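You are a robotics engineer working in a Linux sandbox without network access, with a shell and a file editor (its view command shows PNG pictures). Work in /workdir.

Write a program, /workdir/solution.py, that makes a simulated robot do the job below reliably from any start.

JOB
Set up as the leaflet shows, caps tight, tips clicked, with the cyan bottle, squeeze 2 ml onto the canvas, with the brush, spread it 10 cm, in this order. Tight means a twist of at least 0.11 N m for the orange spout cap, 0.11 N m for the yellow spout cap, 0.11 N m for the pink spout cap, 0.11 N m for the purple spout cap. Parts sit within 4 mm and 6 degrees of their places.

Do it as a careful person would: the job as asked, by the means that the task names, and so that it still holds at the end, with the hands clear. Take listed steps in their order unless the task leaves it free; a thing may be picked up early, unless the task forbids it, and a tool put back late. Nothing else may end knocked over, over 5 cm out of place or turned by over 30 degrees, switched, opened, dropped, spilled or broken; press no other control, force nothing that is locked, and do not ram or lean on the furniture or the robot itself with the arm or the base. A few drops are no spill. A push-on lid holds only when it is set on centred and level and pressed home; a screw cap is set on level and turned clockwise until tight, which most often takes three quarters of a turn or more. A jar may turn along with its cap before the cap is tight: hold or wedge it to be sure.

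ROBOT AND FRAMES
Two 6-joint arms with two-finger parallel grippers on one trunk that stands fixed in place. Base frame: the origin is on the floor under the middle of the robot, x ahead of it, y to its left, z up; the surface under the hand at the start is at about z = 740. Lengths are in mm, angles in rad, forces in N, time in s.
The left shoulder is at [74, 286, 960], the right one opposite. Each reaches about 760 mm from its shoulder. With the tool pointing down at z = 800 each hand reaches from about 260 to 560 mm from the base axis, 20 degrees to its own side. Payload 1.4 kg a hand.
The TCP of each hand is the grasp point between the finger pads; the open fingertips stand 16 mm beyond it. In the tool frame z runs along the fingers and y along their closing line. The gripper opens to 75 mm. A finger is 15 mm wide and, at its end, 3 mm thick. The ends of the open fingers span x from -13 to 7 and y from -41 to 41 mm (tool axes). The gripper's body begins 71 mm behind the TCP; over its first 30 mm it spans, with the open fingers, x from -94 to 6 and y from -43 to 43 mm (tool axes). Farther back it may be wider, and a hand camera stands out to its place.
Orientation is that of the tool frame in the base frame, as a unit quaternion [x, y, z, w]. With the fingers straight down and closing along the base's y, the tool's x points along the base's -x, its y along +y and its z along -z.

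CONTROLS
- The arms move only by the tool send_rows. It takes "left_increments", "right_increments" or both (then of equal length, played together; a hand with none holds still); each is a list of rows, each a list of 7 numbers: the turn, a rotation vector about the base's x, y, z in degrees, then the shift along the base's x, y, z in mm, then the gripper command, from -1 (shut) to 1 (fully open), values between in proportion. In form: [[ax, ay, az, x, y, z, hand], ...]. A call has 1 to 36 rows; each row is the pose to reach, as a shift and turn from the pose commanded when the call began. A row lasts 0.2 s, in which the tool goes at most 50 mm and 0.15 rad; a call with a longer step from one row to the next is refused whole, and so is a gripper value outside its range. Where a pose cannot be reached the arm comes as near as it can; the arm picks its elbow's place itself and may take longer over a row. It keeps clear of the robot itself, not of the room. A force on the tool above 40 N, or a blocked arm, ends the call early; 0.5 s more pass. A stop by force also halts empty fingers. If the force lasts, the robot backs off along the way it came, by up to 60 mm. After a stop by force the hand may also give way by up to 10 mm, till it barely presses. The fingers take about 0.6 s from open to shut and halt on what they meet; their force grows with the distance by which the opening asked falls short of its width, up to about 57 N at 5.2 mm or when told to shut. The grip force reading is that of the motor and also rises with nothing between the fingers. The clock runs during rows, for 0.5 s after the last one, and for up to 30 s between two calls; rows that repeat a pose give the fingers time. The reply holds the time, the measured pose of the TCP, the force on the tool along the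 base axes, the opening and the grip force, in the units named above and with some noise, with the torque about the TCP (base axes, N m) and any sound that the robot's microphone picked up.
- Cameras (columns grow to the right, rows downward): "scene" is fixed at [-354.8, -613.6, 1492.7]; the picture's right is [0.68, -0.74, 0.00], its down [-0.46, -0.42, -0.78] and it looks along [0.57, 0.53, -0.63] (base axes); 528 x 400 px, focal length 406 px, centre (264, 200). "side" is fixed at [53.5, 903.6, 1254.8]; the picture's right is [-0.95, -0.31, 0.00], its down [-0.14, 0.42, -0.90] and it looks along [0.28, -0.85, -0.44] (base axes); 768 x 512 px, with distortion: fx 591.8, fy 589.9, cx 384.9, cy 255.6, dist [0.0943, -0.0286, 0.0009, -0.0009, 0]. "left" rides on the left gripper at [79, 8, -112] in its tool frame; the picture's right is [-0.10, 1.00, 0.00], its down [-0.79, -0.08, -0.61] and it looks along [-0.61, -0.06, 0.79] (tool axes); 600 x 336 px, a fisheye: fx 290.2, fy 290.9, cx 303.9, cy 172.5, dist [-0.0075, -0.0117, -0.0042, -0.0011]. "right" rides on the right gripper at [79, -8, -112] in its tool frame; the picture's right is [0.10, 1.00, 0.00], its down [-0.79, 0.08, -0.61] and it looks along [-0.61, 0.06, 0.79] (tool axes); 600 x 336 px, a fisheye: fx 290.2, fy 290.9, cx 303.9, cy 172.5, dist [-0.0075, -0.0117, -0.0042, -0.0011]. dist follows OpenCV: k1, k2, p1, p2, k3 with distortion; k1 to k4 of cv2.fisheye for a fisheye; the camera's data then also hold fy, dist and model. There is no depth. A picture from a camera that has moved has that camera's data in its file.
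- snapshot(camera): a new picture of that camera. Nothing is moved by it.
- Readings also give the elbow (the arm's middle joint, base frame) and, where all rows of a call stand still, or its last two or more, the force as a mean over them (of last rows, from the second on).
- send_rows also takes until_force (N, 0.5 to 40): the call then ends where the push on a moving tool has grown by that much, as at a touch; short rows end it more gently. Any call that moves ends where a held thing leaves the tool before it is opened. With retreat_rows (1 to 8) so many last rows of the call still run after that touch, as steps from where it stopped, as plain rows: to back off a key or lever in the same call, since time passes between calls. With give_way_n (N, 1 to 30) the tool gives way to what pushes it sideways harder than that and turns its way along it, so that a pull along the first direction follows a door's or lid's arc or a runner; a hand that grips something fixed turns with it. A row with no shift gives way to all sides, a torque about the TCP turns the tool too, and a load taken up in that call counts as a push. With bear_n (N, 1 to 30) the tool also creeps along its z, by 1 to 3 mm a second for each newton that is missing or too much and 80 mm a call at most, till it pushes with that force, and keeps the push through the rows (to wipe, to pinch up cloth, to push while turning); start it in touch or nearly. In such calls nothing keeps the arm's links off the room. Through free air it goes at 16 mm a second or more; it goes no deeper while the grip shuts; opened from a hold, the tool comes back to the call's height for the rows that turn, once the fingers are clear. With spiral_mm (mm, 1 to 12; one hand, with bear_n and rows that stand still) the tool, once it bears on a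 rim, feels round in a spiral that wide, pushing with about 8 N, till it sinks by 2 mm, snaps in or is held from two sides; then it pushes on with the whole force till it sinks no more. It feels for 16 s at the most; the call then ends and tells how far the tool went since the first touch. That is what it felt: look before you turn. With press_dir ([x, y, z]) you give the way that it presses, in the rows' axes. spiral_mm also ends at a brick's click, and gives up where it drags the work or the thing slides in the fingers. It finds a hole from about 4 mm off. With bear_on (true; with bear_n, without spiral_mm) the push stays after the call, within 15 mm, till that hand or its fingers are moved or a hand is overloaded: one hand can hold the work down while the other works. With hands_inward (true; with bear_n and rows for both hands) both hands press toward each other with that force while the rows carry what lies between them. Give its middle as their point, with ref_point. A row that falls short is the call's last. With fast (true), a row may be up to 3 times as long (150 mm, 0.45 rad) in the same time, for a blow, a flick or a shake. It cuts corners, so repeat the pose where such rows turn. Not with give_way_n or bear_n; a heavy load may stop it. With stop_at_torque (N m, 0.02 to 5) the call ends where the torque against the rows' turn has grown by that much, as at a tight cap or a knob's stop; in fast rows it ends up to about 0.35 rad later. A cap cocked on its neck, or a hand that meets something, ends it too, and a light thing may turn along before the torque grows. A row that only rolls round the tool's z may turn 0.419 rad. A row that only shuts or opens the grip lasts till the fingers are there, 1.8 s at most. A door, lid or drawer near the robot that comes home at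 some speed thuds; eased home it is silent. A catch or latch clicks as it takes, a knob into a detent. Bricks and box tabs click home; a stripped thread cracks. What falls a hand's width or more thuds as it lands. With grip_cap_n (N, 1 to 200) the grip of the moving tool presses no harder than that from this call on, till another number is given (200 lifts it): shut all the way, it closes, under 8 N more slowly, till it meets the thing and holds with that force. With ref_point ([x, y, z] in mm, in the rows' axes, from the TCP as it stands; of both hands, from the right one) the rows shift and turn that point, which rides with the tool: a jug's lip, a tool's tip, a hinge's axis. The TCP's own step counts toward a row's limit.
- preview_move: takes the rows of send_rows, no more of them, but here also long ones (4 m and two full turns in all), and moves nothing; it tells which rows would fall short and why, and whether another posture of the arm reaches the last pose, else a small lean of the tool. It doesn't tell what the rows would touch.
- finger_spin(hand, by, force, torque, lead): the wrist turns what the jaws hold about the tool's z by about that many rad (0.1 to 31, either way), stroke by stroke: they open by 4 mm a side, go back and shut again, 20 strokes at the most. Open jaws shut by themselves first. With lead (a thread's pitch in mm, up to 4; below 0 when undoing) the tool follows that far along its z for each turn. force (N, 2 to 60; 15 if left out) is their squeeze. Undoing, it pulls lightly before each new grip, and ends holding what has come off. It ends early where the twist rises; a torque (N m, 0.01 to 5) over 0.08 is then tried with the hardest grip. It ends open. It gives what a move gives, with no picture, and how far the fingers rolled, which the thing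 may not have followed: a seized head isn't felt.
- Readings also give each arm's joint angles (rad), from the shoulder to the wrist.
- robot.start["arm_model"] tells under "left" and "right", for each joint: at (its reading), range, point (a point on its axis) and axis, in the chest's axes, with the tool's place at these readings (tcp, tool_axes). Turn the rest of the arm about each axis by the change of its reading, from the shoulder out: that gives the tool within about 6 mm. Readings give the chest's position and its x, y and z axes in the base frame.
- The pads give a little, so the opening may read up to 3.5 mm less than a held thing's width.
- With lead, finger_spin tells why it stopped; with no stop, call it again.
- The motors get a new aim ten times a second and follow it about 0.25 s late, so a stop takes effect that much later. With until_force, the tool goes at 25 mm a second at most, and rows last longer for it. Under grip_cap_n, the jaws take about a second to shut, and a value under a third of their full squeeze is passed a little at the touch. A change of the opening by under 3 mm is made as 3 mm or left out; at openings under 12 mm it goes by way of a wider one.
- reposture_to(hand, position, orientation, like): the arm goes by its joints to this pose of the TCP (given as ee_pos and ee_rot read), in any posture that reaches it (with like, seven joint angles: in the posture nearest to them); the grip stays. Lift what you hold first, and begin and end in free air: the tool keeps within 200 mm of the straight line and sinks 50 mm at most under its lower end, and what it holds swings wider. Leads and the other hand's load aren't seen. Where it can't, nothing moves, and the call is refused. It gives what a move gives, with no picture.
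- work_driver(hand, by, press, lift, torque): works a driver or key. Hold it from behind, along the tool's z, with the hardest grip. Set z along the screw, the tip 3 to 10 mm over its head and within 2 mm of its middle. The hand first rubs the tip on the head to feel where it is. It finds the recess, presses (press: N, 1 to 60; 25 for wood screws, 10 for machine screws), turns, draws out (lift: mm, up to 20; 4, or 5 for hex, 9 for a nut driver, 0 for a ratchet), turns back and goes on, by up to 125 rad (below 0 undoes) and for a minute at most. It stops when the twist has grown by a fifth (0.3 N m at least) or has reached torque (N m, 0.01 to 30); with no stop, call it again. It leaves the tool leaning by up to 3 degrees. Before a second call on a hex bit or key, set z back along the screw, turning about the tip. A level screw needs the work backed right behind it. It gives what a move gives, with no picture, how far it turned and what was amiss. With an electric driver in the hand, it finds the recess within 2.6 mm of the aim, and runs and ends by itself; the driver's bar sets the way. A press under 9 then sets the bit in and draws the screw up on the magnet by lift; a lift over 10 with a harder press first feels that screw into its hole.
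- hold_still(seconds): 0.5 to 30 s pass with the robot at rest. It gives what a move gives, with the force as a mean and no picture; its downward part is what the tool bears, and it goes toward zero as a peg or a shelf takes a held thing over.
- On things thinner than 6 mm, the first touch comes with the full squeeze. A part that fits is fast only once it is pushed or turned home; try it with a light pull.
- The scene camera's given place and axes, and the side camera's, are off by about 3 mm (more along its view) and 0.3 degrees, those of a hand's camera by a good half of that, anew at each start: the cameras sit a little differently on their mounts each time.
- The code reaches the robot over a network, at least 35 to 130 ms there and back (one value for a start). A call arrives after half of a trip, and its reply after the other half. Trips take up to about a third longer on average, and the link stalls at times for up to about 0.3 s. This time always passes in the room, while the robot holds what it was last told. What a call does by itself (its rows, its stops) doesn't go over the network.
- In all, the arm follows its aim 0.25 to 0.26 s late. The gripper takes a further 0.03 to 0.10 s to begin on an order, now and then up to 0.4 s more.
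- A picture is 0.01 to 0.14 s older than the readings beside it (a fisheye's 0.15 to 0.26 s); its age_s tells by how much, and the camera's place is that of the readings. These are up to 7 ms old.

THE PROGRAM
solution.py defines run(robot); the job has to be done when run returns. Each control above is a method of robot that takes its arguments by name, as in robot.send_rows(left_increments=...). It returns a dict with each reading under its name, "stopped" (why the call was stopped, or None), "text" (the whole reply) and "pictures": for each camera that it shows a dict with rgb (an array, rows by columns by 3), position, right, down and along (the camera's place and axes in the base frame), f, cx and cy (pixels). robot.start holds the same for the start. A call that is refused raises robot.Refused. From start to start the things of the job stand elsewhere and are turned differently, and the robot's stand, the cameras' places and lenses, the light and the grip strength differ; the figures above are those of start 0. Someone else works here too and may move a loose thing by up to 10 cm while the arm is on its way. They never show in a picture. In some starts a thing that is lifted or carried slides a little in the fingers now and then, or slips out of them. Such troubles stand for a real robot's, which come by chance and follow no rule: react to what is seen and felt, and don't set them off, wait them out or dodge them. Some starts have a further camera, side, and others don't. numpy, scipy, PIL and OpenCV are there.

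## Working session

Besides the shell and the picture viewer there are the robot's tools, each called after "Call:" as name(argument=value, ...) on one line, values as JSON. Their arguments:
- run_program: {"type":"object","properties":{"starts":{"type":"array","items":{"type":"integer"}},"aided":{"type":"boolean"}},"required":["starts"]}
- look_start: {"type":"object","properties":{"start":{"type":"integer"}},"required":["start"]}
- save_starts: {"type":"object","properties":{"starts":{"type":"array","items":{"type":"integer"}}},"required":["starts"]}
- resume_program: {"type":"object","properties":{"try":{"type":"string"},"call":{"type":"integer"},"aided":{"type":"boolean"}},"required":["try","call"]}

Start 0 reads:
t: 0.0
left_ee_pos: [270.7, 46.4, 963.4]
left_ee_rot: [0.001, 1.0, -0.001, 0.004]
left_ft_force: [0.0, 0.3, 0.5]
left_wrist_torque: [0.01, -0.01, 0.01]
left_finger_gap: 74.9
left_grip_force: 0.1
left_joint angles: [0.785, 0.328, 0.0, 1.506, 1.3, 1.576, 0.785]
left_elbow: [134.1, 226.0, 1209.9]
right_ee_pos: [344.7, -307.3, 963.1]
right_ee_rot: [-0.003, 1.0, 0.003, 0.003]
right_ft_force: [-0.2, 0.8, 0.4]
right_wrist_torque: [0.05, -0.02, 0.02]
right_finger_gap: 74.9
right_grip_force: 0.1
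right_joint angles: [-0.024, 0.213, 0.0, 1.656, 1.267, 1.566, -0.03]
right_elbow: [136.0, -302.0, 1218.1]
chest position: [-0.0, -0.1, 960.0]
chest axes: [[1.0, 0.0, 0.0], [0.0, 1.0, 0.0], [0.0, 0.0, 1.0]]
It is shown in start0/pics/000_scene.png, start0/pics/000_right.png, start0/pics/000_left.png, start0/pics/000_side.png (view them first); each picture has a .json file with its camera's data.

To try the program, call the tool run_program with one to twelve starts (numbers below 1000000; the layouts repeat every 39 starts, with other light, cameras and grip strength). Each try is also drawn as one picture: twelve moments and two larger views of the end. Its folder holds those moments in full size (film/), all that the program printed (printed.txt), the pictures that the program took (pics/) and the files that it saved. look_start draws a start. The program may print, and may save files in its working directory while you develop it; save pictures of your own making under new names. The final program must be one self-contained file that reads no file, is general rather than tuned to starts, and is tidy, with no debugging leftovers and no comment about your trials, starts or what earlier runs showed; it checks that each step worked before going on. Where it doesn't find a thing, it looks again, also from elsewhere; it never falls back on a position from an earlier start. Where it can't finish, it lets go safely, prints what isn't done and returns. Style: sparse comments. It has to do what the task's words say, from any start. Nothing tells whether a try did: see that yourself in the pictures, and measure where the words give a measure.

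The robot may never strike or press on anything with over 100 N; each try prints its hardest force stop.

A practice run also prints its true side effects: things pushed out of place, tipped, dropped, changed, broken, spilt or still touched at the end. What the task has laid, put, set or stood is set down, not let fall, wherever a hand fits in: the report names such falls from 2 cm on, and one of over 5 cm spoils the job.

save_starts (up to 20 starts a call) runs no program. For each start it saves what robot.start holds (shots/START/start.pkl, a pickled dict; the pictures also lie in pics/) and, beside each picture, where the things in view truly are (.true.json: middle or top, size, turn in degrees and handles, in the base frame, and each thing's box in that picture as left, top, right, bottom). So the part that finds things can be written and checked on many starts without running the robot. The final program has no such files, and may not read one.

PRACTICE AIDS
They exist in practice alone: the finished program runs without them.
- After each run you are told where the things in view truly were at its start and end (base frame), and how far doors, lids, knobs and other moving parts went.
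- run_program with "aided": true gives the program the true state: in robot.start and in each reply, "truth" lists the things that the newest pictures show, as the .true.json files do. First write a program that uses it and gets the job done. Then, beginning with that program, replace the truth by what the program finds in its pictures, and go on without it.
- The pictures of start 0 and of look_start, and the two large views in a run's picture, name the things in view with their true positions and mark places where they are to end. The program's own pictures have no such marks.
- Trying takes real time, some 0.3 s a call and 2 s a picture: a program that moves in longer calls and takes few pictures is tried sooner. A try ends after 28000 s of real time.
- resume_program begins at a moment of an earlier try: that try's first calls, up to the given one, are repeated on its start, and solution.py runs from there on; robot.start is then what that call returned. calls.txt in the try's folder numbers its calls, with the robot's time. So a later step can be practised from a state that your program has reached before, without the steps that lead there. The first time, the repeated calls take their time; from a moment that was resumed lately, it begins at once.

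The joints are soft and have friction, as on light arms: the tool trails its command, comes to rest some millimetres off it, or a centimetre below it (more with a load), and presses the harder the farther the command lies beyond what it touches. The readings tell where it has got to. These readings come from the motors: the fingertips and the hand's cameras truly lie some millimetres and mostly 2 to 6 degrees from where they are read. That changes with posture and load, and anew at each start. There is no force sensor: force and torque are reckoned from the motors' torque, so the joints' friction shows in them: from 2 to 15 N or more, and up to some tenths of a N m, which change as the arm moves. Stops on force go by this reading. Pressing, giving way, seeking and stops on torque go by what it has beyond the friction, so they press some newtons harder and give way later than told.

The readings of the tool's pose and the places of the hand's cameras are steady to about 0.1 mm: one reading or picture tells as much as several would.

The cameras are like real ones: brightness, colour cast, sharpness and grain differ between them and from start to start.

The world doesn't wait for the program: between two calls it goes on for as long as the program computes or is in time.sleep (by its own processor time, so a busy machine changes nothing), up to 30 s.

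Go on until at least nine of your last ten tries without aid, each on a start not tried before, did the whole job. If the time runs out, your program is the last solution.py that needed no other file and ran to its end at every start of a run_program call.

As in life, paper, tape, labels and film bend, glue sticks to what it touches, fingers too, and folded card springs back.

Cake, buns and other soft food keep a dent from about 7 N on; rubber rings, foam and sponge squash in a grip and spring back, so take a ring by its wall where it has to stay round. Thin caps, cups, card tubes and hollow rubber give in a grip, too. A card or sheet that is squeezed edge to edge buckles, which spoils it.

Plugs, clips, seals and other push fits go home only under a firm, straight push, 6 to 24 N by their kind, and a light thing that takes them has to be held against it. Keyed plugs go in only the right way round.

```bash
cd /workdir; ls -laR . | head -50; cat start0/pics/*.json; nproc; free -g; python3 -V; pip list 2>/dev/null
```

```text
.:
total 16
drwxr-xr-x  4 agent agent 4096 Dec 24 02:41 .
drwxr-xr-x 22 root  root  4096 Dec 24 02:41 ..
drwxr-xr-x  2 agent agent 4096 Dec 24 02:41 pics
drwxr-xr-x  3 agent agent 4096 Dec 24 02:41 start0

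./pics:
total 8
drwxr-xr-x 2 agent agent 4096 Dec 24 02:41 .
drwxr-xr-x 4 agent agent 4096 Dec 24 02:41 ..

./start0:
total 12
drwxr-xr-x 3 agent agent 4096 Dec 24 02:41 .
drwxr-xr-x 4 agent agent 4096 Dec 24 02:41 ..
drwxr-xr-x 2 agent agent 4096 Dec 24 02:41 pics

./start0/pics:
total 1524
drwxr-xr-x 2 agent agent   4096 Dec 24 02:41 .
drwxr-xr-x 3 agent agent   4096 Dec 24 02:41 ..
-rw-r--r-- 1 agent agent    272 Jan  1  1970 000_left.json
-rw-r--r-- 1 agent agent 316396 Jan  1  1970 000_left.png
-rw-r--r-- 1 agent agent    276 Jan  1  1970 000_right.json
-rw-r--r-- 1 agent agent 303352 Jan  1  1970 000_right.png
-rw-r--r-- 1 agent agent    198 Jan  1  1970 000_scene.json
-rw-r--r-- 1 agent agent 301581 Jan  1  1970 000_scene.png
-rw-r--r-- 1 agent agent    275 Jan  1  1970 000_side.json
-rw-r--r-- 1 agent agent 604208 Jan  1  1970 000_side.png
{"position": [191.3, 54.9, 1074.4], "right": [0.1, 0.995, -0.0018], "down": [0.7819, -0.0775, 0.6186], "along": [0.6153, -0.0631, -0.7857], "f": 290.2, "cx": 303.9, "cy": 172.5, "fy": 290.9, "dist": [-0.0075, -0.0117, -0.0042, -0.0011], "model": "fisheye", "age_s": 0.191}{"position": [265.7, -316.1, 1076.2], "right": [-0.1009, 0.9949, 0.0033], "down": [0.7838, 0.0775, 0.6161], "along": [0.6128, 0.0647, -0.7876], "f": 290.2, "cx": 303.9, "cy": 172.5, "fy": 290.9, "dist": [-0.0075, -0.0117, -0.0042, -0.0011], "model": "fisheye", "age_s": 0.176}{"position": [-354.8, -613.6, 1492.7], "right": [0.6773, -0.7357, 0.0], "down": [-0.4606, -0.4241, -0.7797], "along": [0.5736, 0.5281, -0.6261], "f": 405.6, "cx": 264.0, "cy": 200.0, "age_s": 0.041}{"position": [53.5, 903.6, 1254.8], "right": [-0.9503, -0.3114, 0.0], "down": [-0.1383, 0.4222, -0.8959], "along": [0.2789, -0.8513, -0.4443], "f": 591.8, "cx": 384.9, "cy": 255.6, "fy": 589.9, "dist":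 [0.0943, -0.0286, 0.0009, -0.0009, 0], "model": "radial", "age_s": 0.033}2
               total        used        free      shared  buff/cache   available
Mem:               3           0           3           0           0           3
Swap:              0           0           0
Python 3.13.15
```

View /workdir/start0/pics/000_scene.png

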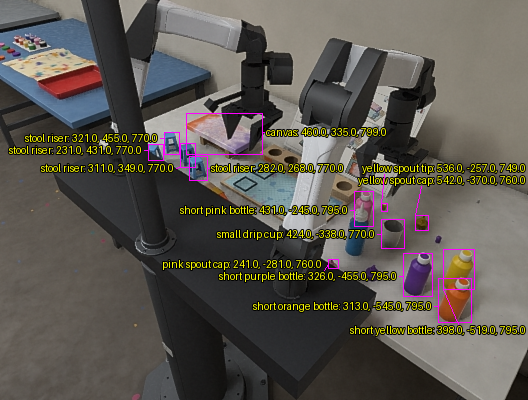

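View /workdir/start0/pics/000_right.png

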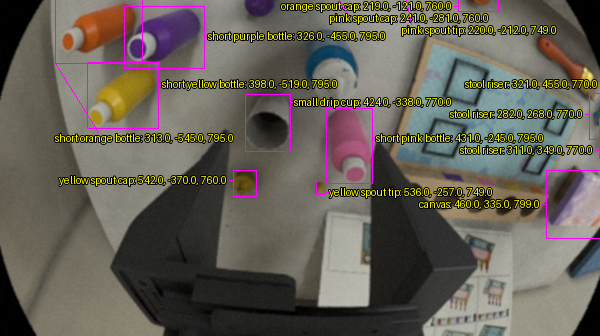

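View /workdir/start0/pics/000_left.png

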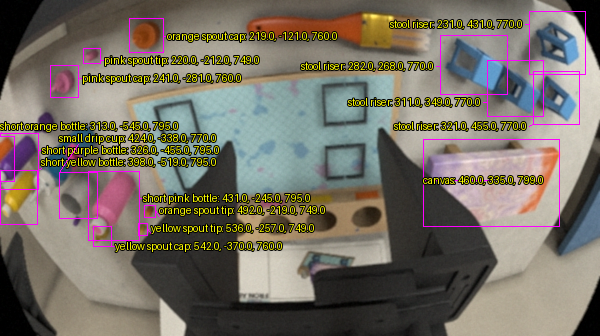

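View /workdir/start0/pics/000_side.png

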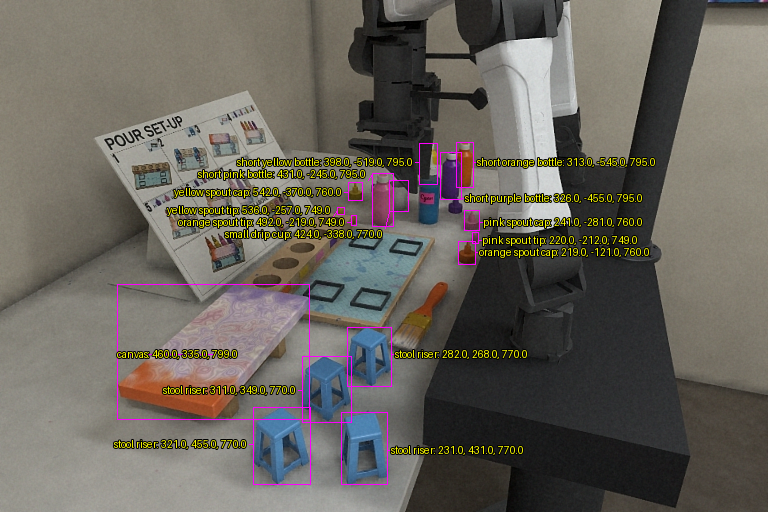

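Call:
save_starts(starts=[0,1,2,3,4,5,6,7,8,9,10,11,12,13,14,15,16,17,18,19])

```text
shots/0: start.pkl, pics/000_scene.true.json, pics/000_right.true.json, pics/000_left.true.json, pics/000_side.true.json
shots/1: start.pkl, pics/000_scene.true.json, pics/000_right.true.json, pics/000_left.true.json, pics/000_side.true.json
shots/2: start.pkl, pics/000_scene.true.json, pics/000_right.true.json, pics/000_left.true.json, pics/000_side.true.json
shots/3: start.pkl, pics/000_scene.true.json, pics/000_right.true.json, pics/000_left.true.json, pics/000_side.true.json
shots/4: start.pkl, pics/000_scene.true.json, pics/000_right.true.json, pics/000_left.true.json, pics/000_side.true.json
shots/5: start.pkl, pics/000_scene.true.json, pics/000_right.true.json, pics/000_left.true.json, pics/000_side.true.json
shots/6: start.pkl, pics/000_scene.true.json, pics/000_right.true.json, pics/000_left.true.json, pics/000_side.true.json
shots/7: start.pkl, pics/000_scene.true.json, pics/000_right.true.json, pics/000_left.true.json, pics/000_side.true.json
shots/8: start.pkl, pics/000_scene.true.json, pics/000_right.true.json, pics/000_left.true.json, pics/000_side.true.json
shots/9: start.pkl, pics/000_scene.true.json, pics/000_right.true.json, pics/000_left.true.json, pics/000_side.true.json
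shots/10: start.pkl, pics/000_scene.true.json, pics/000_right.true.json, pics/000_left.true.json, pics/000_side.true.json
shots/11: start.pkl, pics/000_scene.true.json, pics/000_right.true.json, pics/000_left.true.json, pics/000_side.true.json
shots/12: start.pkl, pics/000_scene.true.json, pics/000_right.true.json, pics/000_left.true.json, pics/000_side.true.json
shots/13: start.pkl, pics/000_scene.true.json, pics/000_right.true.json, pics/000_left.true.json, pics/000_side.true.json
shots/14: start.pkl, pics/000_scene.true.json, pics/000_right.true.json, pics/000_left.true.json, pics/000_side.true.json
shots/15: start.pkl, pics/000_scene.true.json, pics/000_right.true.json, pics/000_left.true.json, pics/000_side.true.json
shots/16: start.pkl, pics/000_scene.true.json, pics/000_right.true.json, pics/000_left.true.json, pics/000_side.true.json
shots/17: start.pkl, pics/000_scene.true.json, pics/000_right.true.json, pics/000_left.true.json, pics/000_side.true.json
shots/18: start.pkl, pics/000_scene.true.json, pics/000_right.true.json, pics/000_left.true.json, pics/000_side.true.json
shots/19: start.pkl, pics/000_scene.true.json, pics/000_right.true.json, pics/000_left.true.json, pics/000_side.true.json
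```

Call:
save_starts(starts=[20,21,22,23,24,25,26,27,28,29,30,31,32,33,34,35,36,37,38])

```text
shots/20: start.pkl, pics/000_scene.true.json, pics/000_right.true.json, pics/000_left.true.json, pics/000_side.true.json
shots/21: start.pkl, pics/000_scene.true.json, pics/000_right.true.json, pics/000_left.true.json, pics/000_side.true.json
shots/22: start.pkl, pics/000_scene.true.json, pics/000_right.true.json, pics/000_left.true.json, pics/000_side.true.json
shots/23: start.pkl, pics/000_scene.true.json, pics/000_right.true.json, pics/000_left.true.json, pics/000_side.true.json
shots/24: start.pkl, pics/000_scene.true.json, pics/000_right.true.json, pics/000_left.true.json, pics/000_side.true.json
shots/25: start.pkl, pics/000_scene.true.json, pics/000_right.true.json, pics/000_left.true.json, pics/000_side.true.json
shots/26: start.pkl, pics/000_scene.true.json, pics/000_right.true.json, pics/000_left.true.json, pics/000_side.true.json
shots/27: start.pkl, pics/000_scene.true.json, pics/000_right.true.json, pics/000_left.true.json, pics/000_side.true.json
shots/28: start.pkl, pics/000_scene.true.json, pics/000_right.true.json, pics/000_left.true.json, pics/000_side.true.json
shots/29: start.pkl, pics/000_scene.true.json, pics/000_right.true.json, pics/000_left.true.json, pics/000_side.true.json
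shots/30: start.pkl, pics/000_scene.true.json, pics/000_right.true.json, pics/000_left.true.json, pics/000_side.true.json
shots/31: start.pkl, pics/000_scene.true.json, pics/000_right.true.json, pics/000_left.true.json, pics/000_side.true.json
shots/32: start.pkl, pics/000_scene.true.json, pics/000_right.true.json, pics/000_left.true.json, pics/000_side.true.json
shots/33: start.pkl, pics/000_scene.true.json, pics/000_right.true.json, pics/000_left.true.json, pics/000_side.true.json
shots/34: start.pkl, pics/000_scene.true.json, pics/000_right.true.json, pics/000_left.true.json, pics/000_side.true.json
shots/35: start.pkl, pics/000_scene.true.json, pics/000_right.true.json, pics/000_left.true.json, pics/000_side.true.json
shots/36: start.pkl, pics/000_scene.true.json, pics/000_right.true.json, pics/000_left.true.json, pics/000_side.true.json
shots/37: start.pkl, pics/000_scene.true.json, pics/000_right.true.json, pics/000_left.true.json, pics/000_side.true.json
shots/38: start.pkl, pics/000_scene.true.json, pics/000_right.true.json, pics/000_left.true.json, pics/000_side.true.json
```

```bash
cd /workdir; mkdir -p w; cat > w/crop.py <<'E'
import sys
from PIL import Image
def crop(src,box,scale,dst):
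    im=Image.open(src).convert('RGB')
    if box: im=im.crop(box)
    im=im.resize((int(im.width*scale),int(im.height*scale)),Image.LANCZOS)
    im.save(dst)
if __name__=='__main__':
    a=sys.argv
    box=tuple(map(int,a[2].split(','))) if a[2]!='-' else None
    crop(a[1],box,float(a[3]),a[4] if len(a)>4 else '/workdir/w/c.png')
E
python3 w/crop.py shots/0/pics/000_side.png 80,80,340,310 5 w/a.png; python3 w/crop.py shots/0/pics/000_side.png - 2 w/b.png; python3 w/crop.py shots/0/pics/000_left.png - 2.5 w/c.png;python3 w/crop.py shots/0/pics/000_right.png - 2.5 w/d.png; python3 w/crop.py shots/0/pics/000_scene.png - 2.5 w/e.png
```

```text
(no output)
```

View /workdir/w/a.png

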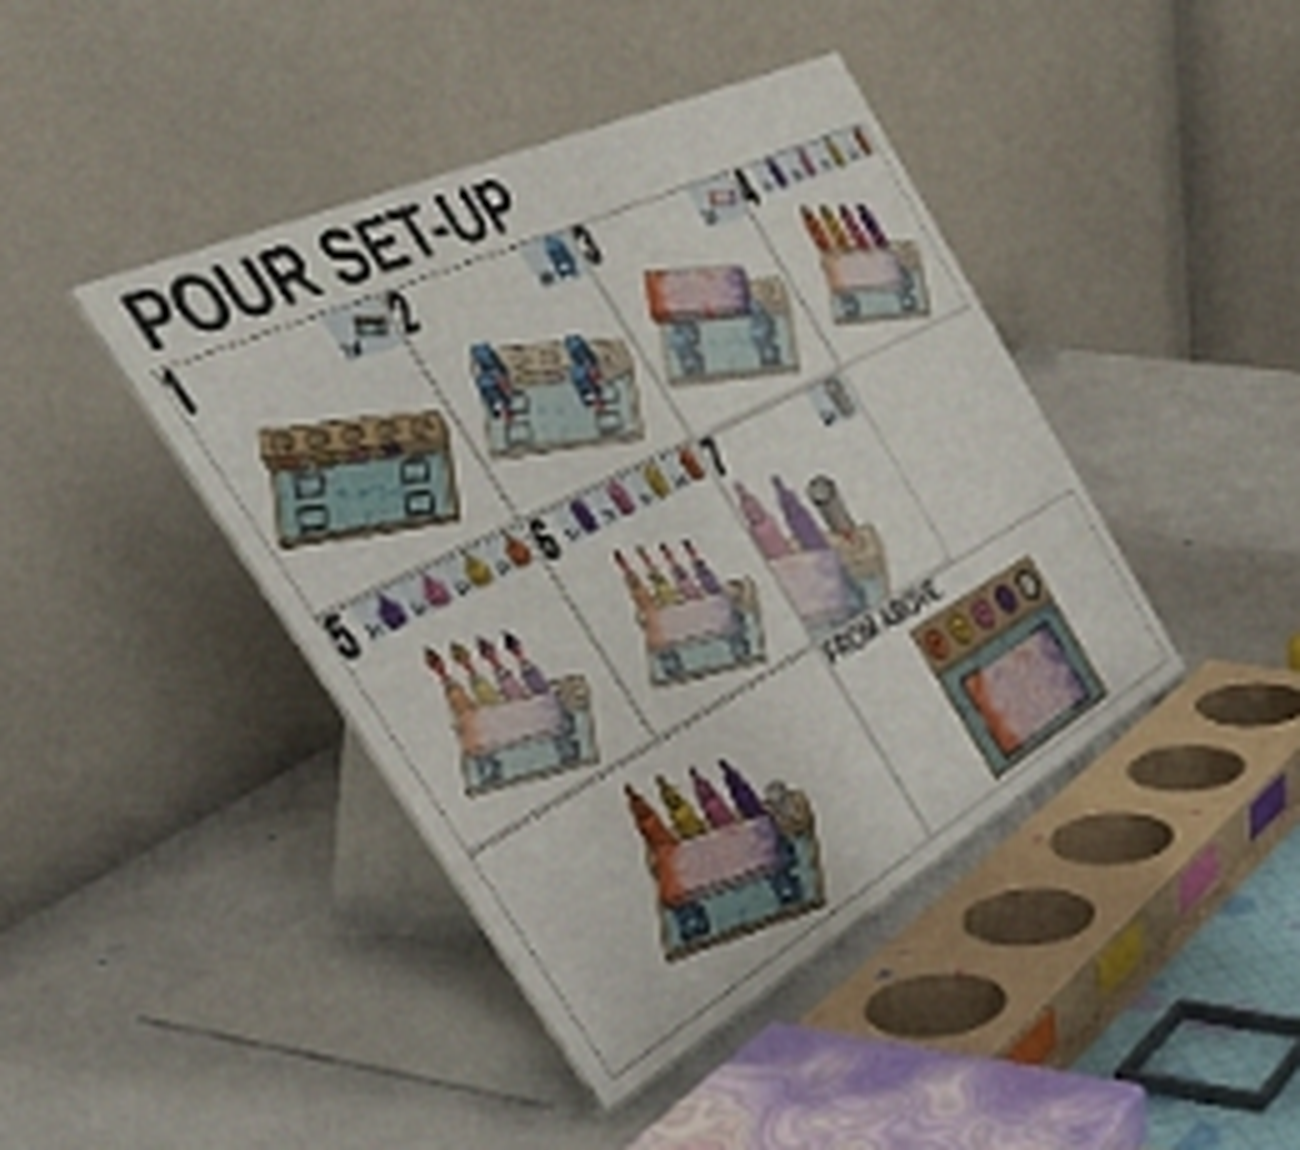

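View /workdir/w/b.png

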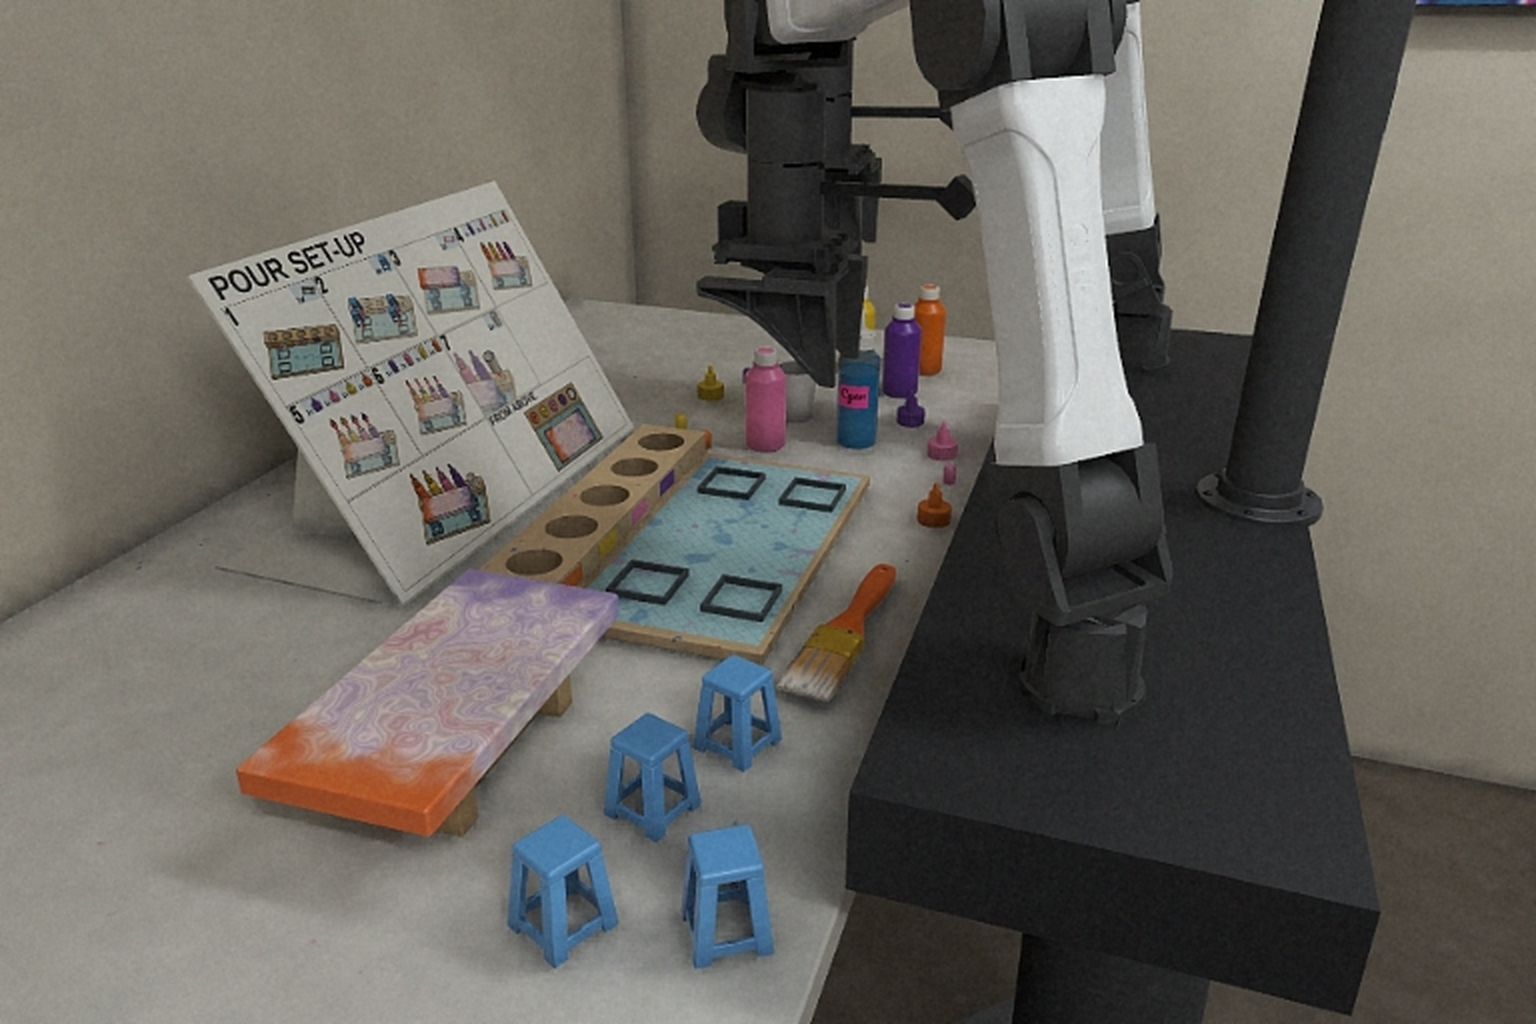

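View /workdir/w/c.png

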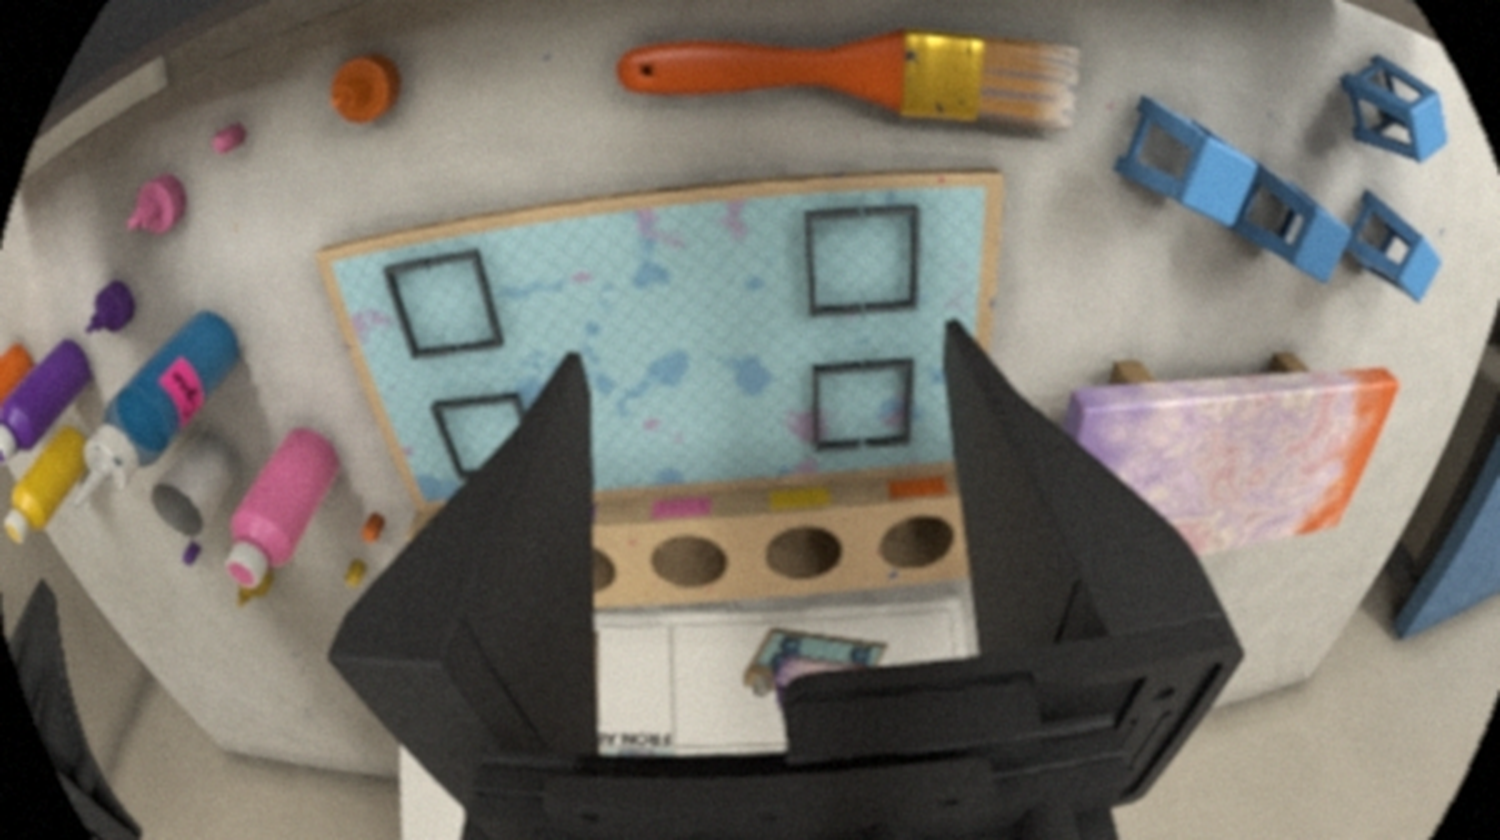

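View /workdir/w/d.png

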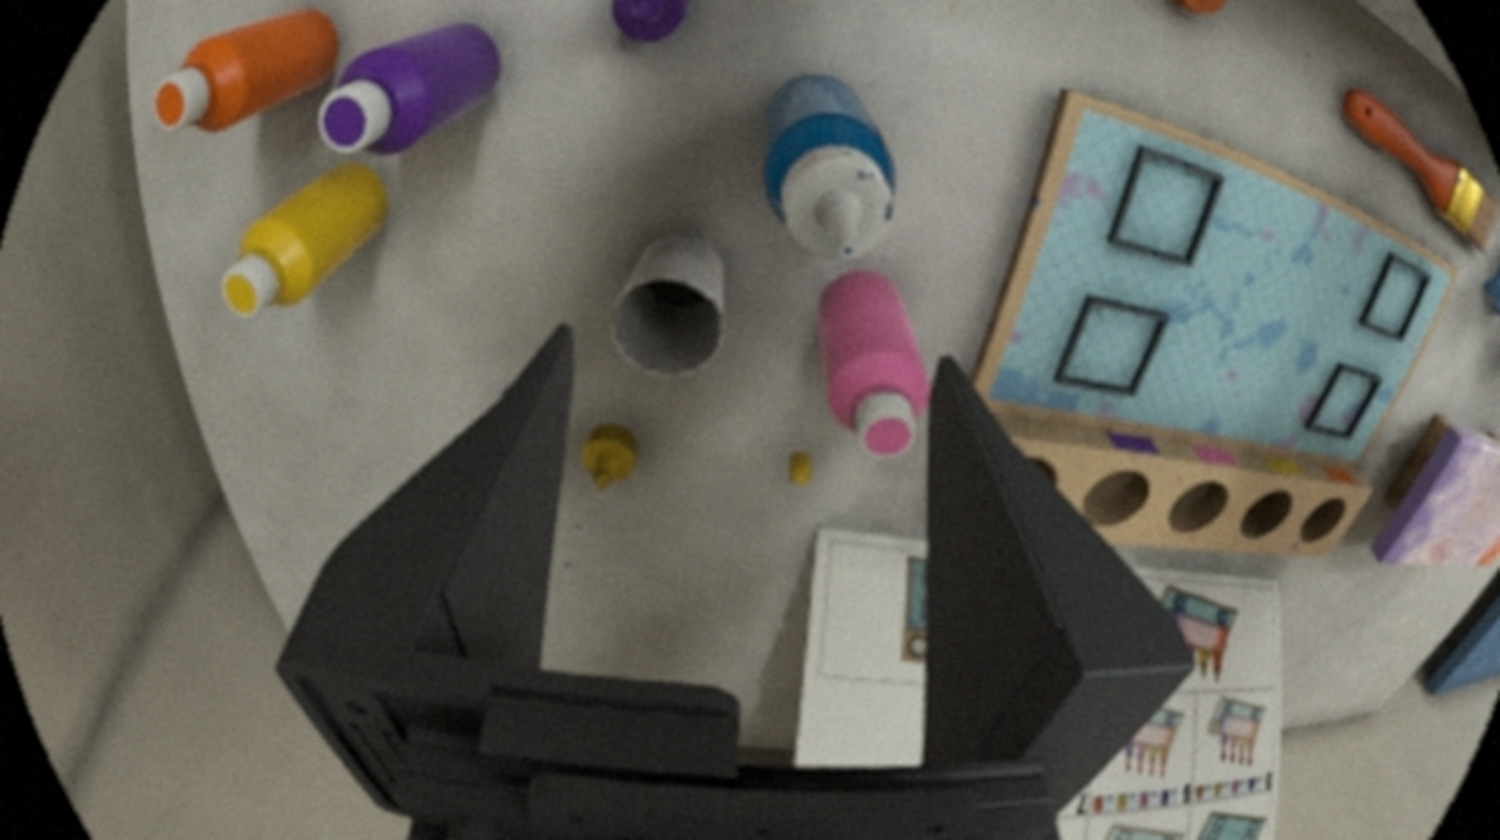

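```bash
cd /workdir; cat > w/mont.py <<'E'
import sys,os
from PIL import Image, ImageDraw
def mont(files,cols,dst,scale=1.0,labels=None):
    ims=[Image.open(f).convert('RGB') if isinstance(f,str) else f for f in files]
    ims=[i.resize((int(i.width*scale),int(i.height*scale)),Image.LANCZOS) for i in ims]
    w=max(i.width for i in ims);h=max(i.height for i in ims)
    rows=(len(ims)+cols-1)//cols
    M=Image.new('RGB',(w*cols,h*rows))
    d=ImageDraw.Draw(M)
    for k,i in enumerate(ims):
        M.paste(i,((k%cols)*w,(k//cols)*h))
        d.text(((k%cols)*w+3,(k//cols)*h+3),str(labels[k] if labels else (files[k][-30:] if isinstance(files[k],str) else k)),fill=(255,255,0))
    M.save(dst)
if __name__=='__main__':
    mont(sys.argv[4:],int(sys.argv[1]),sys.argv[3],float(sys.argv[2]))
E
python3 - <<'E'
import sys; sys.path.insert(0,'w')
from mont import mont
mont([f'shots/{s}/pics/000_side.png' for s in range(1,10)],3,'w/a.png',0.85)
mont([f'shots/{s}/pics/000_scene.png' for s in range(1,13)],4,'w/b.png',0.95)
import json,glob
import pickle
for s in range(39):
    d=pickle.load(open(f'shots/{s}/start.pkl','rb'))
    print(s,list(d['pictures']),d['left_ee_pos'],d['right_ee_pos'],d['chest position'],d['pictures']['scene']['position'],d['pictures']['side']['position'] if 'side' in d['pictures'] else None)
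E
```

```text
0 ['scene', 'right', 'left', 'side'] [270.7, 46.4, 963.4] [344.7, -307.3, 963.1] [-0.0, -0.1, 960.0] [-354.8 -613.6 1492.7] [  53.5  903.6 1254.8]
1 ['scene', 'right', 'left', 'side'] [269.0, 53.1, 963.3] [374.6, -213.1, 962.4] [0.1, -0.1, 960.0] [ 776.6  668.4 1632.1] [ 152.7  983.7 1226.7]
2 ['scene', 'right', 'left', 'side'] [316.7, 106.1, 962.9] [249.6, -476.8, 962.0] [-0.1, -0.1, 960.0] [ 855.1 -540.6 1631.9] [ -32.5  943.4 1084.7]
3 ['scene', 'right', 'left', 'side'] [266.2, 66.3, 987.3] [323.6, -226.5, 962.9] [-0.0, 0.2, 960.2] [ 624.6  790.3 1574.3] [-124.7 1207.  1385.9]
4 ['scene', 'right', 'left', 'side'] [258.8, 93.0, 1005.1] [347.1, -189.8, 962.5] [-0.1, 0.1, 960.1] [ 666.8  742.8 1629.2] [ -28.9  947.4 1063.9]
5 ['scene', 'right', 'left', 'side'] [268.1, 48.6, 999.4] [226.8, -502.7, 961.9] [-0.2, 0.1, 960.0] [ 235.4  820.3 1503. ] [-261.1 1564.  1403.3]
6 ['scene', 'right', 'left', 'side'] [271.5, 40.7, 985.3] [320.5, -231.2, 963.0] [0.1, 0.0, 960.1] [ 780.8 -712.5 1472.4] [  63.8  886.9 1194. ]
7 ['scene', 'right', 'left', 'side'] [325.7, 89.1, 962.2] [227.8, -500.0, 961.9] [-0.1, -0.0, 960.0] [ 835.5  555.6 1621.3] [-288.9 -710.9 1093.4]
8 ['scene', 'right', 'left', 'side'] [251.6, 101.7, 1018.2] [254.7, -471.6, 990.2] [0.0, 0.1, 960.1] [ 878.   508.6 1744.5] [  58.4 1331.6 1315.4]
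9 ['scene', 'right', 'left', 'side'] [273.6, 7.7, 963.5] [210.7, -513.9, 962.7] [0.1, -0.1, 960.1] [ 556.8  840.9 1533.9] [-113.7 1231.1 1322.7]
10 ['scene', 'right', 'left', 'side'] [325.9, 80.4, 963.1] [220.6, -506.5, 963.7] [-0.0, -0.1, 959.9] [ 598.1  894.6 1453.8] [ 180.5 1330.9 1223.1]
11 ['scene', 'right', 'left', 'side'] [270.4, 45.5, 963.4] [300.5, -145.6, 962.9] [-0.0, 0.0, 959.9] [ 795.5 -446.3 1719.7] [ -35.9  950.8 1135.1]
12 ['scene', 'right', 'left', 'side'] [312.5, 119.0, 963.0] [344.2, -193.0, 962.6] [-0.1, 0.1, 959.8] [ 704.9  712.4 1697.6] [ 267.6 1396.6 1327.4]
13 ['scene', 'right', 'left', 'side'] [271.6, 35.3, 993.5] [224.3, -505.1, 1004.5] [0.1, -0.1, 960.1] [ 749.   588.1 1616. ] [ -87.3  862.2 1082.3]
14 ['scene', 'right', 'left', 'side'] [262.4, 62.8, 990.8] [219.1, -505.2, 1014.4] [-0.0, 0.1, 960.2] [ 414.8  773.9 1576. ] [ 137.3   59.8 1892.3]
15 ['scene', 'right', 'left', 'side'] [273.2, 28.2, 963.3] [314.0, -237.4, 963.0] [-0.2, -0.0, 960.1] [-414.4  741.7 1819.9] [ 565.2  937.7 1270.1]
16 ['scene', 'right', 'left', 'side'] [272.9, 28.6, 963.6] [337.7, -208.6, 962.9] [0.1, 0.1, 960.1] [ 148.7 1223.7 1577.3] [ 663.1  969.9 1217.6]
17 ['scene', 'right', 'left', 'side'] [266.5, 58.2, 963.3] [275.2, -575.9, 963.0] [0.1, -0.0, 960.1] [ 294.7 -597.6 1764.1] [-190.1 1163.5 1269.4]
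18 ['scene', 'right', 'left', 'side'] [303.8, 385.8, 958.9] [325.0, -288.4, 1024.3] [-0.0, -0.0, 960.0] [-269.6  688.  1887.5] [  90.9  927.  1061.4]
19 ['scene', 'right', 'left', 'side'] [323.8, 81.1, 963.6] [329.0, -269.2, 1005.0] [0.1, 0.2, 959.9] [ 763.2  620.9 1592.7] [  34.8  887.4 1126.5]
20 ['scene', 'right', 'left', 'side'] [305.1, 139.1, 988.0] [262.5, -464.2, 961.5] [-0.0, -0.1, 960.3] [ 854.4  499.6 1766.6] [  35.1 1338.9 1407.8]
21 ['scene', 'right', 'left', 'side'] [311.3, 113.4, 991.1] [333.5, -212.4, 962.7] [-0.1, -0.1, 960.0] [ 638.1  796.1 1556.6] [  25.8  947.3 1274.8]
22 ['scene', 'right', 'left', 'side'] [273.0, 21.9, 963.4] [336.8, -286.9, 989.6] [-0.1, -0.0, 960.0] [ 667.4  723.5 1523.8] [  11.   948.1 1071.5]
23 ['scene', 'right', 'left', 'side'] [273.8, 26.4, 963.6] [207.6, -517.1, 961.5] [0.1, -0.1, 960.0] [ 723.9 -693.3 1713.7] [ 128.9   60.8 1931.9]
24 ['scene', 'right', 'left', 'side'] [323.9, 79.5, 963.7] [244.8, -481.5, 961.3] [-0.2, 0.1, 959.9] [ 311.2 -778.7 1552.4] [  61.7  871.  1242.1]
25 ['scene', 'right', 'left', 'side'] [327.0, 80.6, 962.4] [282.8, -177.5, 1025.0] [0.1, -0.1, 959.9] [ 731.6  893.5 1859.6] [ -96.2  775.7 1106.2]
26 ['scene', 'right', 'left', 'side'] [316.3, 112.8, 962.8] [253.5, -476.1, 962.1] [-0.0, -0.0, 959.9] [ 754.9  603.  1662.7] [ 141.7  995.5 1211.4]
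27 ['scene', 'right', 'left', 'side'] [269.1, 51.4, 990.6] [353.8, -175.7, 962.6] [0.0, -0.0, 959.9] [ 756.9 -625.5 1447.5] [  28.5  975.9 1221. ]
28 ['scene', 'right', 'left', 'side'] [298.5, 148.3, 962.7] [349.2, -184.8, 962.5] [-0.1, 0.0, 960.1] [ 586.   776.1 1600.5] [-223.3 -669.  1231.7]
29 ['scene', 'right', 'left', 'side'] [262.2, 66.3, 962.7] [310.2, -244.2, 1010.2] [0.0, 0.1, 960.1] [ 587.3  676.9 1638.2] [ -69.8  857.8 1120.9]
30 ['scene', 'right', 'left', 'side'] [258.6, 82.6, 1001.1] [231.8, -496.3, 1016.2] [-0.1, -0.0, 959.9] [ 753.8 -746.6 1530.3] [ 203.3  939.2 1054.8]
31 ['scene', 'right', 'left', 'side'] [269.8, 50.7, 963.0] [314.0, -238.1, 1026.6] [0.2, -0.0, 959.9] [ 772.5 -439.6 1725.9] [  30.7  926.3 1116.1]
32 ['scene', 'right', 'left', 'side'] [254.4, 97.1, 1021.0] [250.8, -476.4, 962.3] [0.0, -0.0, 960.0] [ 313.9  786.  1582.2] [  19.8 1293.8 1181. ]
33 ['scene', 'right', 'left', 'side'] [273.3, 23.7, 963.4] [326.6, -222.6, 962.7] [0.1, 0.0, 960.0] [ 662.7  683.3 1520.3] [ 265.   962.8 1053.8]
34 ['scene', 'right', 'left', 'side'] [325.3, 81.5, 963.3] [249.5, -474.6, 1006.3] [0.1, 0.1, 959.9] [ 831.2 -449.7 1724.9] [  34.7  901.5 1149.4]
35 ['scene', 'right', 'left', 'side'] [275.6, 21.8, 964.5] [278.2, -279.6, 1008.2] [0.0, 0.1, 960.0] [ 683.1 -635.5 1762.6] [ 162.6  902.  1229.3]
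36 ['scene', 'right', 'left', 'side'] [302.8, 138.7, 963.3] [267.0, -457.2, 1011.4] [0.0, -0.0, 960.2] [ 185.8 1515.8 1942.7] [ 304.8 1798.7 1358.3]
37 ['scene', 'right', 'left', 'side'] [301.9, 142.0, 1010.7] [252.1, -470.5, 962.3] [0.2, -0.2, 960.0] [ 251.5 -514.6 1724.8] [ 100.9  965.1 1154.9]
38 ['scene', 'right', 'left', 'side'] [325.6, 83.2, 962.5] [235.1, -493.1, 1002.7] [0.1, -0.1, 959.8] [ 356.2  927.1 1425.9] [ 173.8 1767.7 1228.6]
```

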